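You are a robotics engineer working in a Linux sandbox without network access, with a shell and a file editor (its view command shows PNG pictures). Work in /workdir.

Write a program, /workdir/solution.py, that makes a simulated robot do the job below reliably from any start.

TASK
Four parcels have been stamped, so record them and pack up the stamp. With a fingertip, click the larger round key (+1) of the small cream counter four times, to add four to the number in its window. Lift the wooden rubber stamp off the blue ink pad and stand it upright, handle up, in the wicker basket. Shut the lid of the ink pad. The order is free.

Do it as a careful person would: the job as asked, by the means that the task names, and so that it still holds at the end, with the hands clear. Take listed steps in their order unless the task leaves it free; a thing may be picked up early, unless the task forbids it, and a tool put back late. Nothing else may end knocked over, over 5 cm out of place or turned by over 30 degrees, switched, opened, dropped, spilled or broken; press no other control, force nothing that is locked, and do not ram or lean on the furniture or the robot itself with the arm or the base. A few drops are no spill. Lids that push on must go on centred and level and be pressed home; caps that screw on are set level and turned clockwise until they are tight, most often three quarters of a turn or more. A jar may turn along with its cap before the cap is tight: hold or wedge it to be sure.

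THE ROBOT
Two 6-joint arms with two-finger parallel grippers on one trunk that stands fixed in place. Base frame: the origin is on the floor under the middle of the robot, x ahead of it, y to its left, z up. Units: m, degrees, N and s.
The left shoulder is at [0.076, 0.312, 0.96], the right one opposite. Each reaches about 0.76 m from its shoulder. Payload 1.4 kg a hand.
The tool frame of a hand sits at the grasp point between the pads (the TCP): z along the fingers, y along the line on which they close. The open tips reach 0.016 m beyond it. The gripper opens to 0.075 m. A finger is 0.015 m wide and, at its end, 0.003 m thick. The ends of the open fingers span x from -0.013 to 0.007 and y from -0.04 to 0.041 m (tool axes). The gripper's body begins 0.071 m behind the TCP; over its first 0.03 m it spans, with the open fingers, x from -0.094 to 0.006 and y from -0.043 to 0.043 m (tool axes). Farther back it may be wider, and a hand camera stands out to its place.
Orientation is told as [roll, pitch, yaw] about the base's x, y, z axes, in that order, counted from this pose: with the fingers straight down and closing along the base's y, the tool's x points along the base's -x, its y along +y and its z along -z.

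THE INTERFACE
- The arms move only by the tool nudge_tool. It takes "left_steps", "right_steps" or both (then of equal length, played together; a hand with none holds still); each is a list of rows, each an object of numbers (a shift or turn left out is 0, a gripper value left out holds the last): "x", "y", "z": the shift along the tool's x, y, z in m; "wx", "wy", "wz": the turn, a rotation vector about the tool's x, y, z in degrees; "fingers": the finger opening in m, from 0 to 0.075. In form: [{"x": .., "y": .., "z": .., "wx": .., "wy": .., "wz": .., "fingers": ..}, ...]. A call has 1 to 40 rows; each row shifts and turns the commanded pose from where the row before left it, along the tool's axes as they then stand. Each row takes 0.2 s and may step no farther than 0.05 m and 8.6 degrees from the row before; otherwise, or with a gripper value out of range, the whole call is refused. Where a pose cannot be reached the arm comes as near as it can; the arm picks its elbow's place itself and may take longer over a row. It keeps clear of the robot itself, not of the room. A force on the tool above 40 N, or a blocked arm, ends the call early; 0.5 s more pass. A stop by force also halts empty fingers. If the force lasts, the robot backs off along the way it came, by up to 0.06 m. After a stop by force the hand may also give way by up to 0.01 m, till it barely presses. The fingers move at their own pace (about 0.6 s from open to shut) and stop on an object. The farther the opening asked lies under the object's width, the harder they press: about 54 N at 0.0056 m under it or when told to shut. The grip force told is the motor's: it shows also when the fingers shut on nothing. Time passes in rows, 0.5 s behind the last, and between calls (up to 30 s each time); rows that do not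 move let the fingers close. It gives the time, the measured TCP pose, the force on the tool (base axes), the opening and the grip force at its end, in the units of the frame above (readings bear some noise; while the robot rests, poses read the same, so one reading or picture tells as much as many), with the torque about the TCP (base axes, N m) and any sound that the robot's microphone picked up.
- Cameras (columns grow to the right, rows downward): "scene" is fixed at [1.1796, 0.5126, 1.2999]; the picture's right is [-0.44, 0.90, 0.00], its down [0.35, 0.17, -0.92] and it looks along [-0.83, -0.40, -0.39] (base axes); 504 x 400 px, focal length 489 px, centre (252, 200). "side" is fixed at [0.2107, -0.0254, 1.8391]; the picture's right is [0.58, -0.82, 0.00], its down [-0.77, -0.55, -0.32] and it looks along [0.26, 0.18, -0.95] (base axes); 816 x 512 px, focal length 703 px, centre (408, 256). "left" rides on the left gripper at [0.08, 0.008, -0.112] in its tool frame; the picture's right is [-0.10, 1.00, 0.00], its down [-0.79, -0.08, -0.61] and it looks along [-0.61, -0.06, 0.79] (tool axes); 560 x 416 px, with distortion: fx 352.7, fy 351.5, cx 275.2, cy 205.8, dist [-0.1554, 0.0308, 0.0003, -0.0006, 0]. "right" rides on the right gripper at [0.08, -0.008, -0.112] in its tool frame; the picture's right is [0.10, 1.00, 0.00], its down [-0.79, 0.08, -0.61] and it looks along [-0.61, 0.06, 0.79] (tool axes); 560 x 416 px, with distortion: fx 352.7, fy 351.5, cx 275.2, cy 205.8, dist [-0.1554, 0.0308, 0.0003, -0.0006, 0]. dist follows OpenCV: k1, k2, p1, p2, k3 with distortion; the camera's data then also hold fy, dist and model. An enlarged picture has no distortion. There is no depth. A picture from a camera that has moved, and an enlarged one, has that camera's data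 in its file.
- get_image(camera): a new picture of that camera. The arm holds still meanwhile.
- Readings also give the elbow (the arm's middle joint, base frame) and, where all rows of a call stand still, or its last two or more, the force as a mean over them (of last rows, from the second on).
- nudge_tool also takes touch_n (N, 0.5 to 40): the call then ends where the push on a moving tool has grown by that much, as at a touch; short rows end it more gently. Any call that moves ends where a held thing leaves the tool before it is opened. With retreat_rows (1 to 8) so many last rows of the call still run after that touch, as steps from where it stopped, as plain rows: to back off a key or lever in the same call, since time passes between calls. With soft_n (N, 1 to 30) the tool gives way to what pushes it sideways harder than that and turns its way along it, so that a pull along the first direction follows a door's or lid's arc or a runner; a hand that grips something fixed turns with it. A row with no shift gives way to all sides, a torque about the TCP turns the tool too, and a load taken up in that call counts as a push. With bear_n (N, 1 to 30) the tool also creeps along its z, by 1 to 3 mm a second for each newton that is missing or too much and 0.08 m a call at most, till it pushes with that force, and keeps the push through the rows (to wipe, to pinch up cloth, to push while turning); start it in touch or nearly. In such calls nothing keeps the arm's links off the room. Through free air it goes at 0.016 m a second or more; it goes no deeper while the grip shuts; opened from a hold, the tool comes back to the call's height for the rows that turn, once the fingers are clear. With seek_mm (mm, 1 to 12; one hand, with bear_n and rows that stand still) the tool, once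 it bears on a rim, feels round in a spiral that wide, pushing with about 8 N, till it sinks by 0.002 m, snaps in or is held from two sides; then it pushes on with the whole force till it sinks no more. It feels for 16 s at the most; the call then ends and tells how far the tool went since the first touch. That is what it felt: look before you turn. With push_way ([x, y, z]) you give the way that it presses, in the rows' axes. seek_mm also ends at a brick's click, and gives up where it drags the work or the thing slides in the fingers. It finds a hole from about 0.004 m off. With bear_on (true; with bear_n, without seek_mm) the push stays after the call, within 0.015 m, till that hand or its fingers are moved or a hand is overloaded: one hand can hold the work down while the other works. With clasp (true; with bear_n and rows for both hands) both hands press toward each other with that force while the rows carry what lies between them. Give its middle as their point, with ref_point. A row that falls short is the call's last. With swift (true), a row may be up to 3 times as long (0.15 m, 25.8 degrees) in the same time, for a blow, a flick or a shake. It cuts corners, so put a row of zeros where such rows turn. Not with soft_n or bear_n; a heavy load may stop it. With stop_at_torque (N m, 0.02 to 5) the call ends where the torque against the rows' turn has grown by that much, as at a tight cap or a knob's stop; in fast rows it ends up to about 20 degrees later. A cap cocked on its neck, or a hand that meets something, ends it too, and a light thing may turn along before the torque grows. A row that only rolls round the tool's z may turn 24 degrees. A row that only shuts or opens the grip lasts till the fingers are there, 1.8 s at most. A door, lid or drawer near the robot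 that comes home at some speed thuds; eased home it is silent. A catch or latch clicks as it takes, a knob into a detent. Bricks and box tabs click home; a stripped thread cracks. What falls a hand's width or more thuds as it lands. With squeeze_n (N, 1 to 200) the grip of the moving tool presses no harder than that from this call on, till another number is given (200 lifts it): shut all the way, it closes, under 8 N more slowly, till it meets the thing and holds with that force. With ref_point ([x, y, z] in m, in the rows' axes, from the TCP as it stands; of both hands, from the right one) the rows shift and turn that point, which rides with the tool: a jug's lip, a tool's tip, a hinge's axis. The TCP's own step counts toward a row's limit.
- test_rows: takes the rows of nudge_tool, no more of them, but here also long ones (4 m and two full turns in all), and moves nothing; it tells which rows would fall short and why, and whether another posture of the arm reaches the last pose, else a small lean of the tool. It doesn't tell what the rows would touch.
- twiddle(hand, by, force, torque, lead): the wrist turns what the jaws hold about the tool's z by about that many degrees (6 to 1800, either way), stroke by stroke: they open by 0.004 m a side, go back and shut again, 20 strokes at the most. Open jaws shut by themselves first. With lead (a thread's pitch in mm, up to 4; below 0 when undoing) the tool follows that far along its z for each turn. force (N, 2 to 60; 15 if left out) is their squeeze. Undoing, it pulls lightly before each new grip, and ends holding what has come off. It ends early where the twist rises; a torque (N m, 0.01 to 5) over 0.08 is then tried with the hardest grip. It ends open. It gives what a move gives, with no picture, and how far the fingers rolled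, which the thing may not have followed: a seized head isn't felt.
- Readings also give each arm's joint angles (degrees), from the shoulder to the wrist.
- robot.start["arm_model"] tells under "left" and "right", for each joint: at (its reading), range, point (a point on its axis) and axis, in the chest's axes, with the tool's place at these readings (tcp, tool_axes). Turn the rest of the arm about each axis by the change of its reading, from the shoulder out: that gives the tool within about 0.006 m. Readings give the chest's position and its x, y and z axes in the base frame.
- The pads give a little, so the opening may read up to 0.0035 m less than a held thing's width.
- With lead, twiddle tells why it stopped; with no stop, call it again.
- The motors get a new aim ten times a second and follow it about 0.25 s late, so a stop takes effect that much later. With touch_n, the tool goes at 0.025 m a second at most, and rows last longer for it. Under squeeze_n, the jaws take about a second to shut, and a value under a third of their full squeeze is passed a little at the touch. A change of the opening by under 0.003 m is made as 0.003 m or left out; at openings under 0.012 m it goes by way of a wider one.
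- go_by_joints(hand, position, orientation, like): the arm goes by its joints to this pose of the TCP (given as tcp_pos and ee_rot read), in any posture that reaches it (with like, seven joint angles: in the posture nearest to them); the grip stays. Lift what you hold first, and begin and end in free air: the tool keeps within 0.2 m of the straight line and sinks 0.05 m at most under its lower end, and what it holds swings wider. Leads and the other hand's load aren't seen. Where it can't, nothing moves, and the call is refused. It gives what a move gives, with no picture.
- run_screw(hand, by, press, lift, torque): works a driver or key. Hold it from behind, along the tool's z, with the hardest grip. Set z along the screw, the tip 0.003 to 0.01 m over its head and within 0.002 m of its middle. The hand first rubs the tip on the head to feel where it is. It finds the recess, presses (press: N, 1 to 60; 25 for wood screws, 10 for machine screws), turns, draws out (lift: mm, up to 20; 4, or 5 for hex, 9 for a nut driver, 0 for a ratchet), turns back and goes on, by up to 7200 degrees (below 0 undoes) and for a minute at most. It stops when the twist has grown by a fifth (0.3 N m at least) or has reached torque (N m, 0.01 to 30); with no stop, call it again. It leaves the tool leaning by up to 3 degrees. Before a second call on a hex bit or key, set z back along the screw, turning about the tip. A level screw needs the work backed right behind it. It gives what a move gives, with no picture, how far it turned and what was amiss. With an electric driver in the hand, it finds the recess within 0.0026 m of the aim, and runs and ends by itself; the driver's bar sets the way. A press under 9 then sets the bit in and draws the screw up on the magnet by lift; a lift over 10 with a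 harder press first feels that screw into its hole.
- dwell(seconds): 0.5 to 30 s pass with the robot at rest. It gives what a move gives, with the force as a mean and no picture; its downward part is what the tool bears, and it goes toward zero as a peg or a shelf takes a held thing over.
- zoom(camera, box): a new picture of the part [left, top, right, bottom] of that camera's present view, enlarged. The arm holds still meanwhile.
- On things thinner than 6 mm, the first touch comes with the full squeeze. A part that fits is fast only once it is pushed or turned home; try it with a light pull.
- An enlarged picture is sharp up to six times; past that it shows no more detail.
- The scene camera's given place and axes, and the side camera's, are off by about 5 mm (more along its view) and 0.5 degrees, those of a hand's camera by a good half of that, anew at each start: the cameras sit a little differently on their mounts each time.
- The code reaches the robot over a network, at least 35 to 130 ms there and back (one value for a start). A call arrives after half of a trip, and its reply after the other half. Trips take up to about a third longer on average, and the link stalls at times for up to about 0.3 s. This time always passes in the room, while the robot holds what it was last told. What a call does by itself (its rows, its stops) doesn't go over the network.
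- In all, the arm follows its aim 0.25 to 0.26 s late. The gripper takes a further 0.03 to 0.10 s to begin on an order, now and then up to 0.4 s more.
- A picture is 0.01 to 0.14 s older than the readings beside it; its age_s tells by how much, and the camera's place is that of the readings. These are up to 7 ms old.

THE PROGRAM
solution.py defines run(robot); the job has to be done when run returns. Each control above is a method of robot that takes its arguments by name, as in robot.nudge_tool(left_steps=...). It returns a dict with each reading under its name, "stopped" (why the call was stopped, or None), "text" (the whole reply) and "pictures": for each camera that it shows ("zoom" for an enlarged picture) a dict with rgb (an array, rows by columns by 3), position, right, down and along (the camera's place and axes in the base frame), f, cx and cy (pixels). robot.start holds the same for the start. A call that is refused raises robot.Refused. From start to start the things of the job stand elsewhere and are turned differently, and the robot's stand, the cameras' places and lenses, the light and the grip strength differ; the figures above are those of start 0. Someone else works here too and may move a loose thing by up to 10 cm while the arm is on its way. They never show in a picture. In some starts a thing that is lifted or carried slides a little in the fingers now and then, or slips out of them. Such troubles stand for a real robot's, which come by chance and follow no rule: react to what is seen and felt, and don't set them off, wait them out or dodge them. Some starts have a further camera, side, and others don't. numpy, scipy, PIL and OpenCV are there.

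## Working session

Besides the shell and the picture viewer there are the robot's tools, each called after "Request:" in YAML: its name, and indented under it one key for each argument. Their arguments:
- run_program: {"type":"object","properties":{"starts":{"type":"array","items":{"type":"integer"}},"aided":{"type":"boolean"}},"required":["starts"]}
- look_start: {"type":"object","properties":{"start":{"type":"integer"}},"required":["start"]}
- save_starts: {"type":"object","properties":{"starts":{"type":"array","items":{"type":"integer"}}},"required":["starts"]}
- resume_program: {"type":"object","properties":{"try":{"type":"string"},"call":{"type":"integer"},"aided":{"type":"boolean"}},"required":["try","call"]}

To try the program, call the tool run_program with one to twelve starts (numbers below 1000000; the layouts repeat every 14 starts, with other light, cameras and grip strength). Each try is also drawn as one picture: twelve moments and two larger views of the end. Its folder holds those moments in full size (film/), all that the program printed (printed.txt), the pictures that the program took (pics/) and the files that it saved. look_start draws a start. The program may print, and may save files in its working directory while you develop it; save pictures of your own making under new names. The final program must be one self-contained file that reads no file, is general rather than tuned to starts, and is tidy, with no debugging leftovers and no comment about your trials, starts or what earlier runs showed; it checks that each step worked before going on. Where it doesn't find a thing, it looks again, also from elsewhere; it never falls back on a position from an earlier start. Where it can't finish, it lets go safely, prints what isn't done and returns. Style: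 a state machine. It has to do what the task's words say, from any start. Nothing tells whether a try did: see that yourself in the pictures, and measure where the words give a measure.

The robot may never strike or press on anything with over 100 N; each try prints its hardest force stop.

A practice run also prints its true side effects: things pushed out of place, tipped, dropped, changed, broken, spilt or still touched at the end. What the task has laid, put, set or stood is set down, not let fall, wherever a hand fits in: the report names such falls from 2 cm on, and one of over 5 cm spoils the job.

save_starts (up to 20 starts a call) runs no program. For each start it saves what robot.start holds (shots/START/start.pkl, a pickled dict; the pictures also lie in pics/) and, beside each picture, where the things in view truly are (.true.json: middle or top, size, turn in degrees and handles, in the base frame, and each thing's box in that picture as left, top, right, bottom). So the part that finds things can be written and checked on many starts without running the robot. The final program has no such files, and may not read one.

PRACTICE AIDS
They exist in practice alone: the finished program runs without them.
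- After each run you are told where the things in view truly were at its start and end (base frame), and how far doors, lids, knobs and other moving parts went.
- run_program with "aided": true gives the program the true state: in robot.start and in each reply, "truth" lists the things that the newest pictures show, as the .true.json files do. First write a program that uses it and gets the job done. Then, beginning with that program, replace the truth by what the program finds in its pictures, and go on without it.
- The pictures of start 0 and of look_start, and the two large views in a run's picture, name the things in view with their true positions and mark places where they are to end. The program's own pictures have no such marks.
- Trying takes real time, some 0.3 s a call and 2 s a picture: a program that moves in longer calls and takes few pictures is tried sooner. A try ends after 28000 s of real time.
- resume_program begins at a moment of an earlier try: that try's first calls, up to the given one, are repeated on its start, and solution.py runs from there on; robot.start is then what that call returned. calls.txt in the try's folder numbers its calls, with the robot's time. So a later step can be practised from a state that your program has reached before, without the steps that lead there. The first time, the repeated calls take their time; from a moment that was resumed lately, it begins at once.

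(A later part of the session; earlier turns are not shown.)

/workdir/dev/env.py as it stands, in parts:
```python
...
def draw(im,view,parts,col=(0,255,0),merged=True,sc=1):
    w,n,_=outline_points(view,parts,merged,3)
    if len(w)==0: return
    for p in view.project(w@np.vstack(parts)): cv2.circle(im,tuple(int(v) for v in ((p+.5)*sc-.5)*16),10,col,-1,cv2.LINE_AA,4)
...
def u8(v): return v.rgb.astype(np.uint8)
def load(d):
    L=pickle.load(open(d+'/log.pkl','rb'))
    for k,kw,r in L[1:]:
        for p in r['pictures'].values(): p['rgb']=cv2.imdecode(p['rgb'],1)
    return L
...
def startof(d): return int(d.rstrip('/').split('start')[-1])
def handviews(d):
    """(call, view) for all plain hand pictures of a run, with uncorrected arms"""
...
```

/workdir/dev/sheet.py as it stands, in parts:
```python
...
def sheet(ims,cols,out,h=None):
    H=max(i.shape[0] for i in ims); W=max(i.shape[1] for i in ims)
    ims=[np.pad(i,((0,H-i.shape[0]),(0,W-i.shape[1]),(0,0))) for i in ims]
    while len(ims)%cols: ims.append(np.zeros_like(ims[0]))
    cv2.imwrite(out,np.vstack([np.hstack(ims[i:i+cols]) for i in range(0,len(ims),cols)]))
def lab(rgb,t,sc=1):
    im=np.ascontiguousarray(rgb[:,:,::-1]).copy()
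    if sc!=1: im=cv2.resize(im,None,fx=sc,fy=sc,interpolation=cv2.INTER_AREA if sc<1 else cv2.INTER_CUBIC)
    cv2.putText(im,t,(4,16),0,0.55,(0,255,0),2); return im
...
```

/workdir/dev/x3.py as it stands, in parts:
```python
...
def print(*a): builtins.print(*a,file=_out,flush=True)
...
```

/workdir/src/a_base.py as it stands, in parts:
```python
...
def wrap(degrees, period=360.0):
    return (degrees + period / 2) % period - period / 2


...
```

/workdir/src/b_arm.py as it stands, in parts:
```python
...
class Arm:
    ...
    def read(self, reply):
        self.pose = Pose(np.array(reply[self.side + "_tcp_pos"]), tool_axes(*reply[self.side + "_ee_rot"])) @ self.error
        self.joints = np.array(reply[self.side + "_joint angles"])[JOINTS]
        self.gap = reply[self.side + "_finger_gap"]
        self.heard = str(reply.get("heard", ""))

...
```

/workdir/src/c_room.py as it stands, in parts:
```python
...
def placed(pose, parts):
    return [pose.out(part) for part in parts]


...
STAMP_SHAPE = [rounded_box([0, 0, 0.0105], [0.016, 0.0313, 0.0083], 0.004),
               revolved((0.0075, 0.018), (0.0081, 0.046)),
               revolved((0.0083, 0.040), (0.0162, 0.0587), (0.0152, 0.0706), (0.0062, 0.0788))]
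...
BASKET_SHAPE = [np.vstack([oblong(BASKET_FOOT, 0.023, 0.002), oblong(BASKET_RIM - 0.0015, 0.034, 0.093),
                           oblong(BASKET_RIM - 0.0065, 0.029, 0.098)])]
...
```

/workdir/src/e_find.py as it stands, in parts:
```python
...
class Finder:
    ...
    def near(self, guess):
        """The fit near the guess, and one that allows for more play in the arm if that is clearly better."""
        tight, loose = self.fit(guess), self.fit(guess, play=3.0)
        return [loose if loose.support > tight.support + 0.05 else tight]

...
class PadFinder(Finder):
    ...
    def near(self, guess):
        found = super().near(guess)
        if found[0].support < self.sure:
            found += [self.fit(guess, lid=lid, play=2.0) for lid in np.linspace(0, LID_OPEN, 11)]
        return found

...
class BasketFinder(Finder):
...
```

```bash
cd /workdir; ls dev; cat dev/trailer.py dev/inject.py dev/drop_mode.py dev/env.py dev/ends.py dev/v1.py dev/v2.py dev/v3.py; ls runs* 2>/dev/null | head -50; ls
```

```text
a1.py
a2.py
a3.py
b1.py
b2.py
brief.sh
bundle.py
c1.py
c2.py
c3.py
c4.py
c5.py
c6.py
calls.py
d1.py
d2.py
data.py
digits_mode.py
drift_mode.py
drop_mode.py
ends.py
env.py
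f1.py
g1.py
g2.py
geo.py
inject.py
kin.py
l1.py
l10.py
l11.py
l12.py
l2.py
l3.py
l4.py
l5.py
l6.py
l7.py
l8.py
l9.py
lid_mode.py
p1.py
pr.py
press_mode.py
s1.py
s2.py
s3.py
s4.py
s5.py
s6.py
s7.py
sheet.py
spy_mode.py
trailer.py
v1.py
v2.py
v3.py
w1.py
w2.py
w3.py
x1.py
x2.py
x3.py
xlib.py


# ======== dev trailer
import pickle as _pk, time as _time, traceback as _tb
_notes = open('notes.txt', 'w'); _LOG = []
np.set_printoptions(precision=1, suppress=True, linewidth=200)
def N(*a): print(*a, file=_notes, flush=True)
class _Proxy:
    def __init__(s, r): s._r = r; s.start = r.start; s.Refused = r.Refused; s.n = 0; s.T = {}; s.t = 0; s._truth(r.start); _LOG.append(('start', {}, r.start))
    def _truth(s, r):
        for o in r.get('truth', []) or []:
            if 'centre' in o and o['name'] in ('row key of the counter', 'ink pad', 'rubber stamp', 'work basket', 'lid of the ink pad'):
                old = s.T.get(o['name'])
                if old and (np.linalg.norm(np.subtract(o['centre'], old['centre'])) > .003 or abs(o.get('tilt', 0) - old.get('tilt', 0)) > 2): N('   TRUE', o['name'], o['centre'], o.get('yaw'), o.get('tilt'), o.get('now', ''))
                s.T[o['name']] = o
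        r['T'] = dict(s.T)
    def __getattr__(s, k):
        def call(**kw):
            r = getattr(s._r, k)(**kw); s.n += 1; s._truth(r); s.t = r.get('t', s.t)
            r2 = dict(r); r2['pictures'] = {c: dict(p, rgb=cv2.imencode('.png', p['rgb'])[1]) for c, p in (r.get('pictures') or {}).items()}
            _LOG.append((k, kw, r2))
            if r.get('stopped'): N('   STOP', s.n, r['stopped'])
            if r.get('heard'): N('   heard', s.n, r['heard'])
            return r
        return call
def _wrap(cls, name, after):
    f = getattr(cls, name)
    def g(s, *a, **k):
        r = f(s, *a, **k); after(s, r, *a, **k); return r
    setattr(cls, name, g)
_P = [None]
def _err(arm): return 'err %s %s' % ((arm.error.out(WRIST) - WRIST) * 1000, Rotation.from_matrix(arm.error.R).as_rotvec(degrees=True))
def _note(s, r, name, seen):
    if not seen: N(' ', _P[0].n, name, 'NOT SEEN', _sup[-6:])
    else: N(' ', _P[0].n, s.arm.side[0], name, 'sup %.2f' % seen.support, seen.pose.p * 1000, 'yaw %.0f' % seen.pose.yaw, 'lid %.1f' % seen.lid if name == 'pad' else '', _err(s.arm), 'tip-key %s' % ((s.arm.pose.out(TIP) - seen.pose.out(KEY)) * 1000) if name == 'counter' else 'grip-knob %s' % ((GRIP - s.arm.pose.into(seen.pose.out(KNOB))) * 1000) if name == 'stamp' else '')
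    _sup.clear()
_sup = []
_wrap(Job, 'note', _note)
_wrap(Finder, 'fit', lambda s, r, *a, **k: _sup.append(round(float(r.support), 2)))
_wrap(Job, 'check_hold', lambda s, r, v: N(' ', _P[0].n, 'hold knob', s.hold.out(KNOB) * 1000, 'axis', s.hold.R[:, 2] * 57.3, 'gap', s.arm.gap, 'sups', _sup[-3:]))
_wrap(StampFinder, 'in_hand', lambda s, r, h: r is None and N('   in_hand failed'))
_wrap(Job, 'glance', lambda s, r, p: N('  glance', *[(n, (getattr(s.room, n).p[:2] * 1000).round().tolist(), round(getattr(s.room, n).yaw)) for n in ('counter', 'pad', 'basket') if getattr(s.room, n)]))
def _state(name):
    f = getattr(Job, name)
    def g(s):
        N(name.upper(), 'call', _P[0].n, 't', _P[0].t, 'cpu %.1f' % _time.process_time())
        try: return f(s)
        except Trouble as e: N('  TROUBLE', e, _sup[-4:]); raise
    setattr(Job, name, g)
for _s in State:
    if hasattr(Job, _s.name.lower()): _state(_s.name.lower())
_run = run
def run(robot):
    _P[0] = _Proxy(robot)
    try: _run(_P[0])
    except Exception: N(_tb.format_exc()); print('CRASH', _tb.format_exc()[-300:])
    finally:
        N('END call', _P[0].n, 't', _P[0].t, 'cpu %.1f' % _time.process_time()); _pk.dump(_LOG, open('log.pkl', 'wb'))
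_rn = read_number
def read_number(view, counter):
    n = _rn(view, counter); N('   NUMBER', n); return n
_wrap(Job, 'plan_in_basket', lambda s, r: N('   spot', s.room.basket.into((r @ s.hold).p) * 1000, 'yaw %.0f' % (r @ s.hold).yaw, 'space %.0f' % (1000 * s.room.clearance([r], hand_balls(GRIP_OPENING), ['stamp'])[0])))
_pl = plan_lid
def plan_lid(arms, room):
    r = _pl(arms, room); N('   plan', r[0].side, np.array(r[1]) * [1, 1, 1000]); return r

# ---- dev: let the stamp slip after so many carried rows
_J = []; _wrap(Job, 'survey', lambda s, r: _J.append(s))
_rng = np.random.default_rng(int(abs(1e4 * np.sum(np.random.default_rng().random(3)))))
_SLIP = [None]
def _nudge(s, **kw):
    job = _J[0] if _J else None; call = _Proxy.__getattr__(s, 'nudge_tool')
    if job and job.hold is not None and _SLIP[0] is not None and job.arm.gap > .02:
        key = job.arm.side + '_steps'; rows = kw[key]
        if _SLIP[0] < len(rows):
            k = _SLIP[0]; _SLIP[0] = None
            rows = rows[:k] + [dict(r, fingers=.042) for r in (rows[k:k + 3] + [{}] * 3)[:3]] + [dict(fingers=0.0)]
            r = call(**{key: rows}); r['stopped'] = 'slipped'; N('   SLIP at', np.array(r[job.arm.side + '_tcp_pos']) * 1000); return r
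        _SLIP[0] -= len(rows)
    return call(**kw)
_Proxy.nudge_tool = _nudge
def _run(robot):
    job = Job(robot); job.survey(); job.find_basket(); job.find_stamp()
    for n in range(4):
        _SLIP[0] = int(_rng.integers(1, 22)); N('DROP ROW', _SLIP[0])
        try: job.grip_stamp(); job.carry_stamp(); job.set_stamp()
        except Trouble: pass
        job.back_off(); job.hold = None; job.room.stamp = None
        p = job.arm.pose.p * [1, 1, 0] + [0, 0, TABLE + .04]
        job.face(p, WIDE)
        for c in ('scene', 'side'):
            if c in robot.start['pictures']: robot.get_image(camera=c)
        o = robot.T['rubber stamp']; N('LANDED', o); c = np.array(o['centre'])
        job.face(c, WIDE); job.face(c, .12 * UP); o = robot.T['rubber stamp']; N('LANDED2', o['centre'], o['yaw'], o.get('tilt'))
        if o.get('tilt', 0) > 8 or np.linalg.norm((c - job.room.basket.p)[:2]) < .07: break
        job.room.stamp = Pose.flat(*c[:2], o['yaw'] + 90, c[2] - .039); job.measure('stamp', job.lens)
import sys,glob,time,json,pickle,os; sys.path.insert(0,'dev')
for f in sorted(glob.glob('src/*.py')): exec(compile(open(f).read(),f,'exec'))
from sheet import sheet,lab
from multiprocessing import Pool
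cv2.setNumThreads(1)
np.set_printoptions(precision=2,suppress=True,linewidth=170)
def draw(im,view,parts,col=(0,255,0),merged=True,sc=1):
    w,n,_=outline_points(view,parts,merged,3)
    if len(w)==0: return
    for p in view.project(w@np.vstack(parts)): cv2.circle(im,tuple(int(v) for v in ((p+.5)*sc-.5)*16),10,col,-1,cv2.LINE_AA,4)
def truth(r):
    T=r['T']; o=T['ink pad']; pad=Pose.flat(*o['centre'][:2],o['yaw']+90)
    o=T['rubber stamp']; st=Pose.flat(*o['centre'][:2],o['yaw']+90,o['centre'][2]-.039)
    o=T['work basket']; b=Pose.flat(*o['centre'][:2],o['yaw'])
    k=T['row key of the counter']['centre']; c=Pose.flat(k[0]+.018,k[1]-.008,0)
    return Room(c,pad,T['lid of the ink pad']['now'],st,b)
SHOTS=sorted(glob.glob('shots/*'),key=lambda d:int(d.split('/')[1]))
def shot(d):
    s=pickle.load(open(d+'/start.pkl','rb')); T={}
    for f in glob.glob(d+'/pics/*.true.json'):
        for o in json.load(open(f))['things']:
            if 'centre' in o: T[o['name']]=o
    s['T']=T; return s
def u8(v): return v.rgb.astype(np.uint8)
def load(d):
    L=pickle.load(open(d+'/log.pkl','rb'))
    for k,kw,r in L[1:]:
        for p in r['pictures'].values(): p['rgb']=cv2.imdecode(p['rgb'],1)
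    return L
class Replay:
    class Refused(Exception): pass
    def __init__(s,L): s.L=L; s.start=L[0][2]; s.n=0
    def __getattr__(s,k):
        def call(**kw):
            s.n+=1; return s.L[s.n][2]
        return call
_LAY={}
def layout(start):
    k=start%14
    if k not in _LAY:
        T={}
        for d in SHOTS:
            if int(d.split('/')[1])%14==k:
                for f in glob.glob(d+'/pics/*.true.json'):
                    for o in json.load(open(f))['things']:
                        if 'centre' in o: T[o['name']]=o
        _LAY[k]=truth({'T':T})
    return replace(_LAY[k])
def startof(d): return int(d.rstrip('/').split('start')[-1])
def handviews(d):
    """(call, view) for all plain hand pictures of a run, with uncorrected arms"""
    L=load(d); rb=Replay(L); arms={s:Arm(rb,s) for s in ('left','right')}; out=[]
    for i,(k,kw,r) in enumerate(L[1:],1):
        if 'left_tcp_pos' in r:
            for a in arms.values(): a.read(r)
        if k=='get_image' and kw['camera'] in arms:
            import copy
            a=arms[kw['camera']]; p=r['pictures'][a.side]; a.pose=camera_of(p)@a.given_mount.inverse()
            v=View.of(p).riding(a)
            if a.gap>OPEN-.001 and a.mount_support<.85: align_camera(v)
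            out.append((i,v.riding(copy.copy(a))))
    return out
# python3 dev/ends.py RUNINDEX -> tmp/s.png : first and last zoom of the counter for each start
import sys,glob,cv2,os; sys.path.insert(0,'dev')
from sheet import sheet,lab
ims=[]
for d in sorted(glob.glob(f'runs/{sys.argv[1]}_*')):
    z=sorted(glob.glob(d+'/pics/*zoom*.png'))
    for f in (z[0],z[-1]):
        im=cv2.imread(f)[:,:,::-1]; ims.append(lab(cv2.resize(im[::-1,::-1].copy(),(224,166),interpolation=cv2.INTER_AREA),d.split('start')[1],1))
sheet(ims,6,'tmp/s.png')
# replay runs; collect basket sightings and in-hand fits -> tmp/views.pkl
exec(open('dev/env.py').read())
import copy
def one(d):
    L=load(d); rb=Replay(L); out=[]; last=[None]
    n0,f0,h0=Job.note,Job.finder,StampFinder.in_hand
    def keep(v):
        a=copy.copy(v.arm); a.robot=None; return replace(v,arm=a,rgb=v.rgb.astype(np.uint8))
    def finder(s,name,view): r=f0(s,name,view); last[0]=keep(r.view); return r
    def note(s,name,seen):
        if name in('basket','stamp'): out.append((name,startof(d),rb.n,last[0],replace(s.room),seen,s.hold))
        return n0(s,name,seen)
    def ih(s,hold):
        r=h0(s,hold); out.append(('hold',startof(d),rb.n,keep(s.view),replace(s.room),r,hold)); return r
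    def stop(s): raise SystemExit
    Job.note,Job.finder,StampFinder.in_hand,Job.check_lid=note,finder,ih,stop
    try: run(rb)
    except SystemExit: pass
    Job.note,Job.finder,StampFinder.in_hand=n0,f0,h0
    return out
with Pool(2) as p: R=sum(p.map(one,sorted(sum((glob.glob(f'runs/{a}_*') for a in sys.argv[1:]),[]))),[])
pickle.dump(R,open('tmp/views.pkl','wb')); print(len(R))
exec(open('dev/env.py').read())
R=pickle.load(open('tmp/views.pkl','rb')); ims=[]
for name,st,n,v,room,seen,hold in R:
    v=replace(v,rgb=v.rgb.astype(np.float32))
    if name=='basket' and st==308 and n<12:
        im=u8(v).copy(); draw(im,v,placed(seen.error@seen.pose,BASKET_SHAPE)); ims.append(lab(im[:300,80:480],f'{st} {n} {seen.support:.2f}',1))
        if n==10: ims.append(lab(cv2.cvtColor((BasketFinder(v,room).edges.image*255).astype(np.uint8),cv2.COLOR_GRAY2RGB)[:300,80:480],'',1))
    if name=='hold' and st in(850005,399998,308,77120,4519) and v.arm.pose.p[2]<.9:
        im=cv2.resize(u8(v),None,fx=2,fy=2); draw(im,v,placed(v.arm.pose@hold,STAMP_SHAPE),(255,0,0),sc=2)
        if seen: draw(im,v,placed(v.arm.pose@seen,STAMP_SHAPE),sc=2)
        ims.append(lab(im[100:400,360:760],f'{st} {n}',1))
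sheet(ims,4,'tmp/s.png')
exec(open('dev/env.py').read())
R=[r for r in pickle.load(open('tmp/views.pkl','rb')) if r[0]=='basket']
def region(f,seen):
    v=f.view; parts=placed(seen.error@seen.pose,BASKET_SHAPE); px,nm,_=f.edges.outline(lambda x:parts,np.zeros(1),np.ones(1),4.0)
    if len(px)<12: return 0,0
    ks=np.array([1.5,2.5,3.5,4.5])
    pin,pout=(px[:,None]+s*ks[:,None]*nm[:,None] for s in(-1,1))
    d=sample(f.edges.image,pin).mean(1)-sample(f.edges.image,pout).mean(1)
    return d.mean(),np.clip(d/.5,0,1).mean()
def one(a):
    name,st,n,v,room,seen,hold=a; v=replace(v,rgb=v.rgb.astype(np.float32)); f=BasketFinder(v,room); rng=np.random.default_rng(n)
    kind='above' if hold is not None and v.arm.pose.p[2]<1.0 else 'held' if hold is not None else 'wide'
    good=(seen.support,*region(f,seen)); bad=[]
    for k in range(8):
        a=rng.uniform(0,6.28); r=rng.uniform(.03,.1); g=Pose.flat(*(seen.pose.p[:2]+r*np.array([np.cos(a),np.sin(a)])),seen.pose.yaw+rng.uniform(-15,15))
        q=f.near(g)[0]; e=np.linalg.norm(q.pose.p-seen.pose.p); ey=abs(wrap(q.pose.yaw-seen.pose.yaw,180))
        if e>.015 or ey>10: bad.append((q.support,*region(f,q),e*1000,ey))
    return kind,good,bad,np.linalg.norm(seen.pose.p-layout(st).basket.p)*1000
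with Pool(2) as p: O=p.map(one,R)
for kind in('wide','held','above'):
    G=np.array([o[1] for o in O if o[0]==kind]); B=np.array(sum((o[2] for o in O if o[0]==kind),[]))
    print(kind,len(G),'good min',G.min(0),'mean',G.mean(0),'| bad',len(B),'max',B[:,:3].max(0),'p90',np.percentile(B[:,:3],90,axis=0),'err',np.array([o[3] for o in O if o[0]==kind]).round())
    print(B[np.argsort(-B[:,2])[:4]])
003_start3
004_start3
005_start0
005_start1
006_start0
006_start1
006_start2
006_start4
007_start10
007_start11
007_start12
007_start13
007_start17
007_start5
007_start6
007_start7
007_start8
007_start9
008_start0
008_start5
009_start100
009_start101
009_start102
009_start103
009_start104
009_start105
009_start106
009_start107
010_start100
010_start104
011_start100
012_start104
012_start105
013_start0
013_start105
013_start107
014_start0
014_start105
014_start107
015_start0
015_start105
015_start107
016_start107
017_start0
017_start100
017_start104
017_start105
017_start107
017_start3
018_start105
dev
pics
runs
shots
solution.py
src
start0
tmp
```

```bash
cd /workdir; ls runs | tail -30; cat dev/sheet.py; cat > dev/q1.py <<'EOF'
exec(open('dev/env.py').read())
ims=[]
for d in sorted(glob.glob('runs/023_*'))[:12]:
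    V=handviews(d); i,v=V[0]
    ims.append(lab(cv2.resize(u8(v),None,fx=.7,fy=.7,interpolation=cv2.INTER_AREA),f'{startof(d)} {i}',1))
sheet(ims,4,'tmp/s.png')
EOF
export OMP_NUM_THREADS=1 OPENBLAS_NUM_THREADS=1; python3 dev/q1.py
```

```text
020_start205
020_start206
020_start207
021_start207
022_start0
022_start1
022_start12
022_start206
022_start207
022_start3
023_start123457
023_start250003
023_start308
023_start399998
023_start4519
023_start512346
023_start640011
023_start77120
023_start777778
023_start850005
023_start901234
023_start999983
024_start15
024_start16
024_start20
024_start22
024_start23
024_start24
024_start25
024_start27
import sys,pickle,numpy as np,cv2
def sheet(ims,cols,out,h=None):
    H=max(i.shape[0] for i in ims); W=max(i.shape[1] for i in ims)
    ims=[np.pad(i,((0,H-i.shape[0]),(0,W-i.shape[1]),(0,0))) for i in ims]
    while len(ims)%cols: ims.append(np.zeros_like(ims[0]))
    cv2.imwrite(out,np.vstack([np.hstack(ims[i:i+cols]) for i in range(0,len(ims),cols)]))
def lab(rgb,t,sc=1):
    im=np.ascontiguousarray(rgb[:,:,::-1]).copy()
    if sc!=1: im=cv2.resize(im,None,fx=sc,fy=sc,interpolation=cv2.INTER_AREA if sc<1 else cv2.INTER_CUBIC)
    cv2.putText(im,t,(4,16),0,0.55,(0,255,0),2); return im
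if __name__=='__main__':
    L=pickle.load(open(sys.argv[1]+'/log.pkl','rb')); cols=int(sys.argv[2]); sc=float(sys.argv[3]); tags=sys.argv[4:]
    ims=[]
    for t,r in L:
        if 'pictures' in r and r['pictures'] and any(t==g or (g.endswith('*') and t.startswith(g[:-1])) for g in tags):
            for c,p in r['pictures'].items(): ims.append(lab(p['rgb'],t+' '+c,sc))
    print(len(ims)); sheet(ims,cols,'tmp/s.png')
```

View /workdir/tmp/s.png

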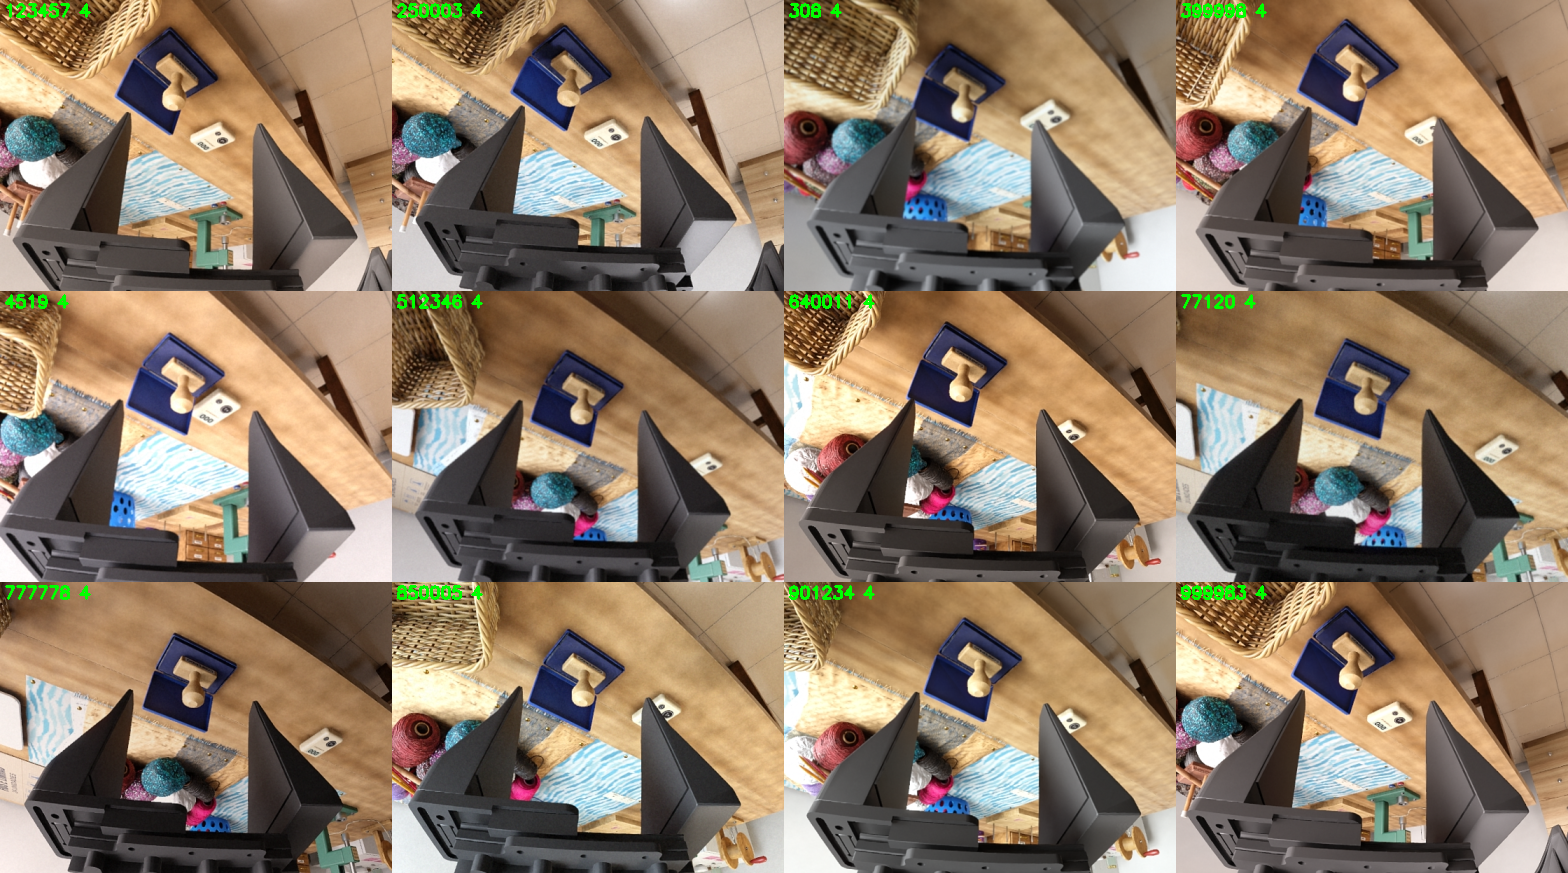

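```bash
cd /workdir; export OMP_NUM_THREADS=1 OPENBLAS_NUM_THREADS=1; for d in runs/023_* runs/020_*; do echo -n "$d: "; grep -A1 CHECK_STAMP $d/notes.txt | grep -o 'sup [0-9.]*' | tr '\n' ' '; grep -A3 '^FIND_STAMP' $d/notes.txt | grep -o 'stamp sup [0-9.]*' | tr '\n' ' '; echo; done
cat > dev/q2.py <<'EOF'
exec(open('dev/env.py').read())
R=[r for r in pickle.load(open('tmp/views.pkl','rb')) if r[0]=='stamp']
last={}
for r in R: last[r[1]]=r
ims=[]
for name,st,n,v,room,seen,hold in last.values():
    v=replace(v,rgb=v.rgb.astype(np.float32)); t=time.time(); q=BasketFinder(v,room).near(room.basket)[0]
    print(st,'stamp %.2f basket %.2f'%(seen.support,q.support),(q.pose.p-room.basket.p)*1000,'%.1f'%wrap(q.pose.yaw-room.basket.yaw),'%.2f s'%(time.time()-t))
    im=u8(v).copy(); draw(im,v,placed(q.error@q.pose,BASKET_SHAPE)); draw(im,v,placed(seen.error@seen.pose,STAMP_SHAPE),(255,0,0)); ims.append(lab(im[:330],str(st),.7))
sheet(ims,4,'tmp/s.png')
EOF
python3 dev/q2.py
```

```text
runs/023_start123457: sup 0.89 stamp sup 0.93 
runs/023_start250003: sup 0.87 stamp sup 0.97 
runs/023_start308: sup 0.88 stamp sup 0.92 
runs/023_start399998: sup 0.78 stamp sup 0.93 
runs/023_start4519: sup 0.70 stamp sup 0.99 
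runs/023_start512346: sup 0.84 stamp sup 0.99 
runs/023_start640011: sup 0.85 stamp sup 1.00 
runs/023_start77120: sup 0.97 stamp sup 0.93 
runs/023_start777778: sup 0.81 stamp sup 0.98 
runs/023_start850005: sup 0.85 stamp sup 0.99 
runs/023_start901234: sup 0.82 stamp sup 0.98 
runs/023_start999983: sup 0.85 stamp sup 0.95 
runs/020_start200: sup 0.85 stamp sup 0.98 
runs/020_start201: sup 0.89 stamp sup 0.91 
runs/020_start202: sup 0.86 stamp sup 0.98 
runs/020_start203: sup 0.74 stamp sup 0.93 
runs/020_start204: sup 0.88 stamp sup 0.99 
runs/020_start205: sup 0.89 stamp sup 0.95 
runs/020_start206: sup 0.79 stamp sup 0.91 
runs/020_start207: sup 0.68 stamp sup 1.00 
123457 stamp 0.89 basket 0.88 [-0.86  1.12  0.  ] 1.7 0.20 s
250003 stamp 0.87 basket 0.54 [ 0.58 -0.35  0.  ] -0.7 0.19 s
308 stamp 0.88 basket 0.77 [ 5.32 -2.94  0.  ] -0.9 0.18 s
399998 stamp 0.78 basket 0.81 [ 4.24 10.82  0.  ] -0.5 0.14 s
4519 stamp 0.70 basket 0.83 [3.95 1.68 0.  ] -2.2 0.17 s
512346 stamp 0.84 basket 0.85 [ 1.02 -0.09  0.  ] -0.2 0.19 s
640011 stamp 0.85 basket 0.98 [-1.06  1.95  0.  ] 0.1 0.18 s
77120 stamp 0.97 basket 0.93 [-2.83  8.53  0.  ] -3.5 0.19 s
777778 stamp 0.81 basket 0.93 [-1.96  6.72  0.  ] -3.6 0.19 s
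850005 stamp 0.85 basket 0.94 [2.84 3.34 0.  ] -2.5 0.18 s
901234 stamp 0.82 basket 0.93 [-1.43  4.    0.  ] -0.6 0.19 s
999983 stamp 0.85 basket 0.86 [-3.73  6.92  0.  ] 1.0 0.19 s
```

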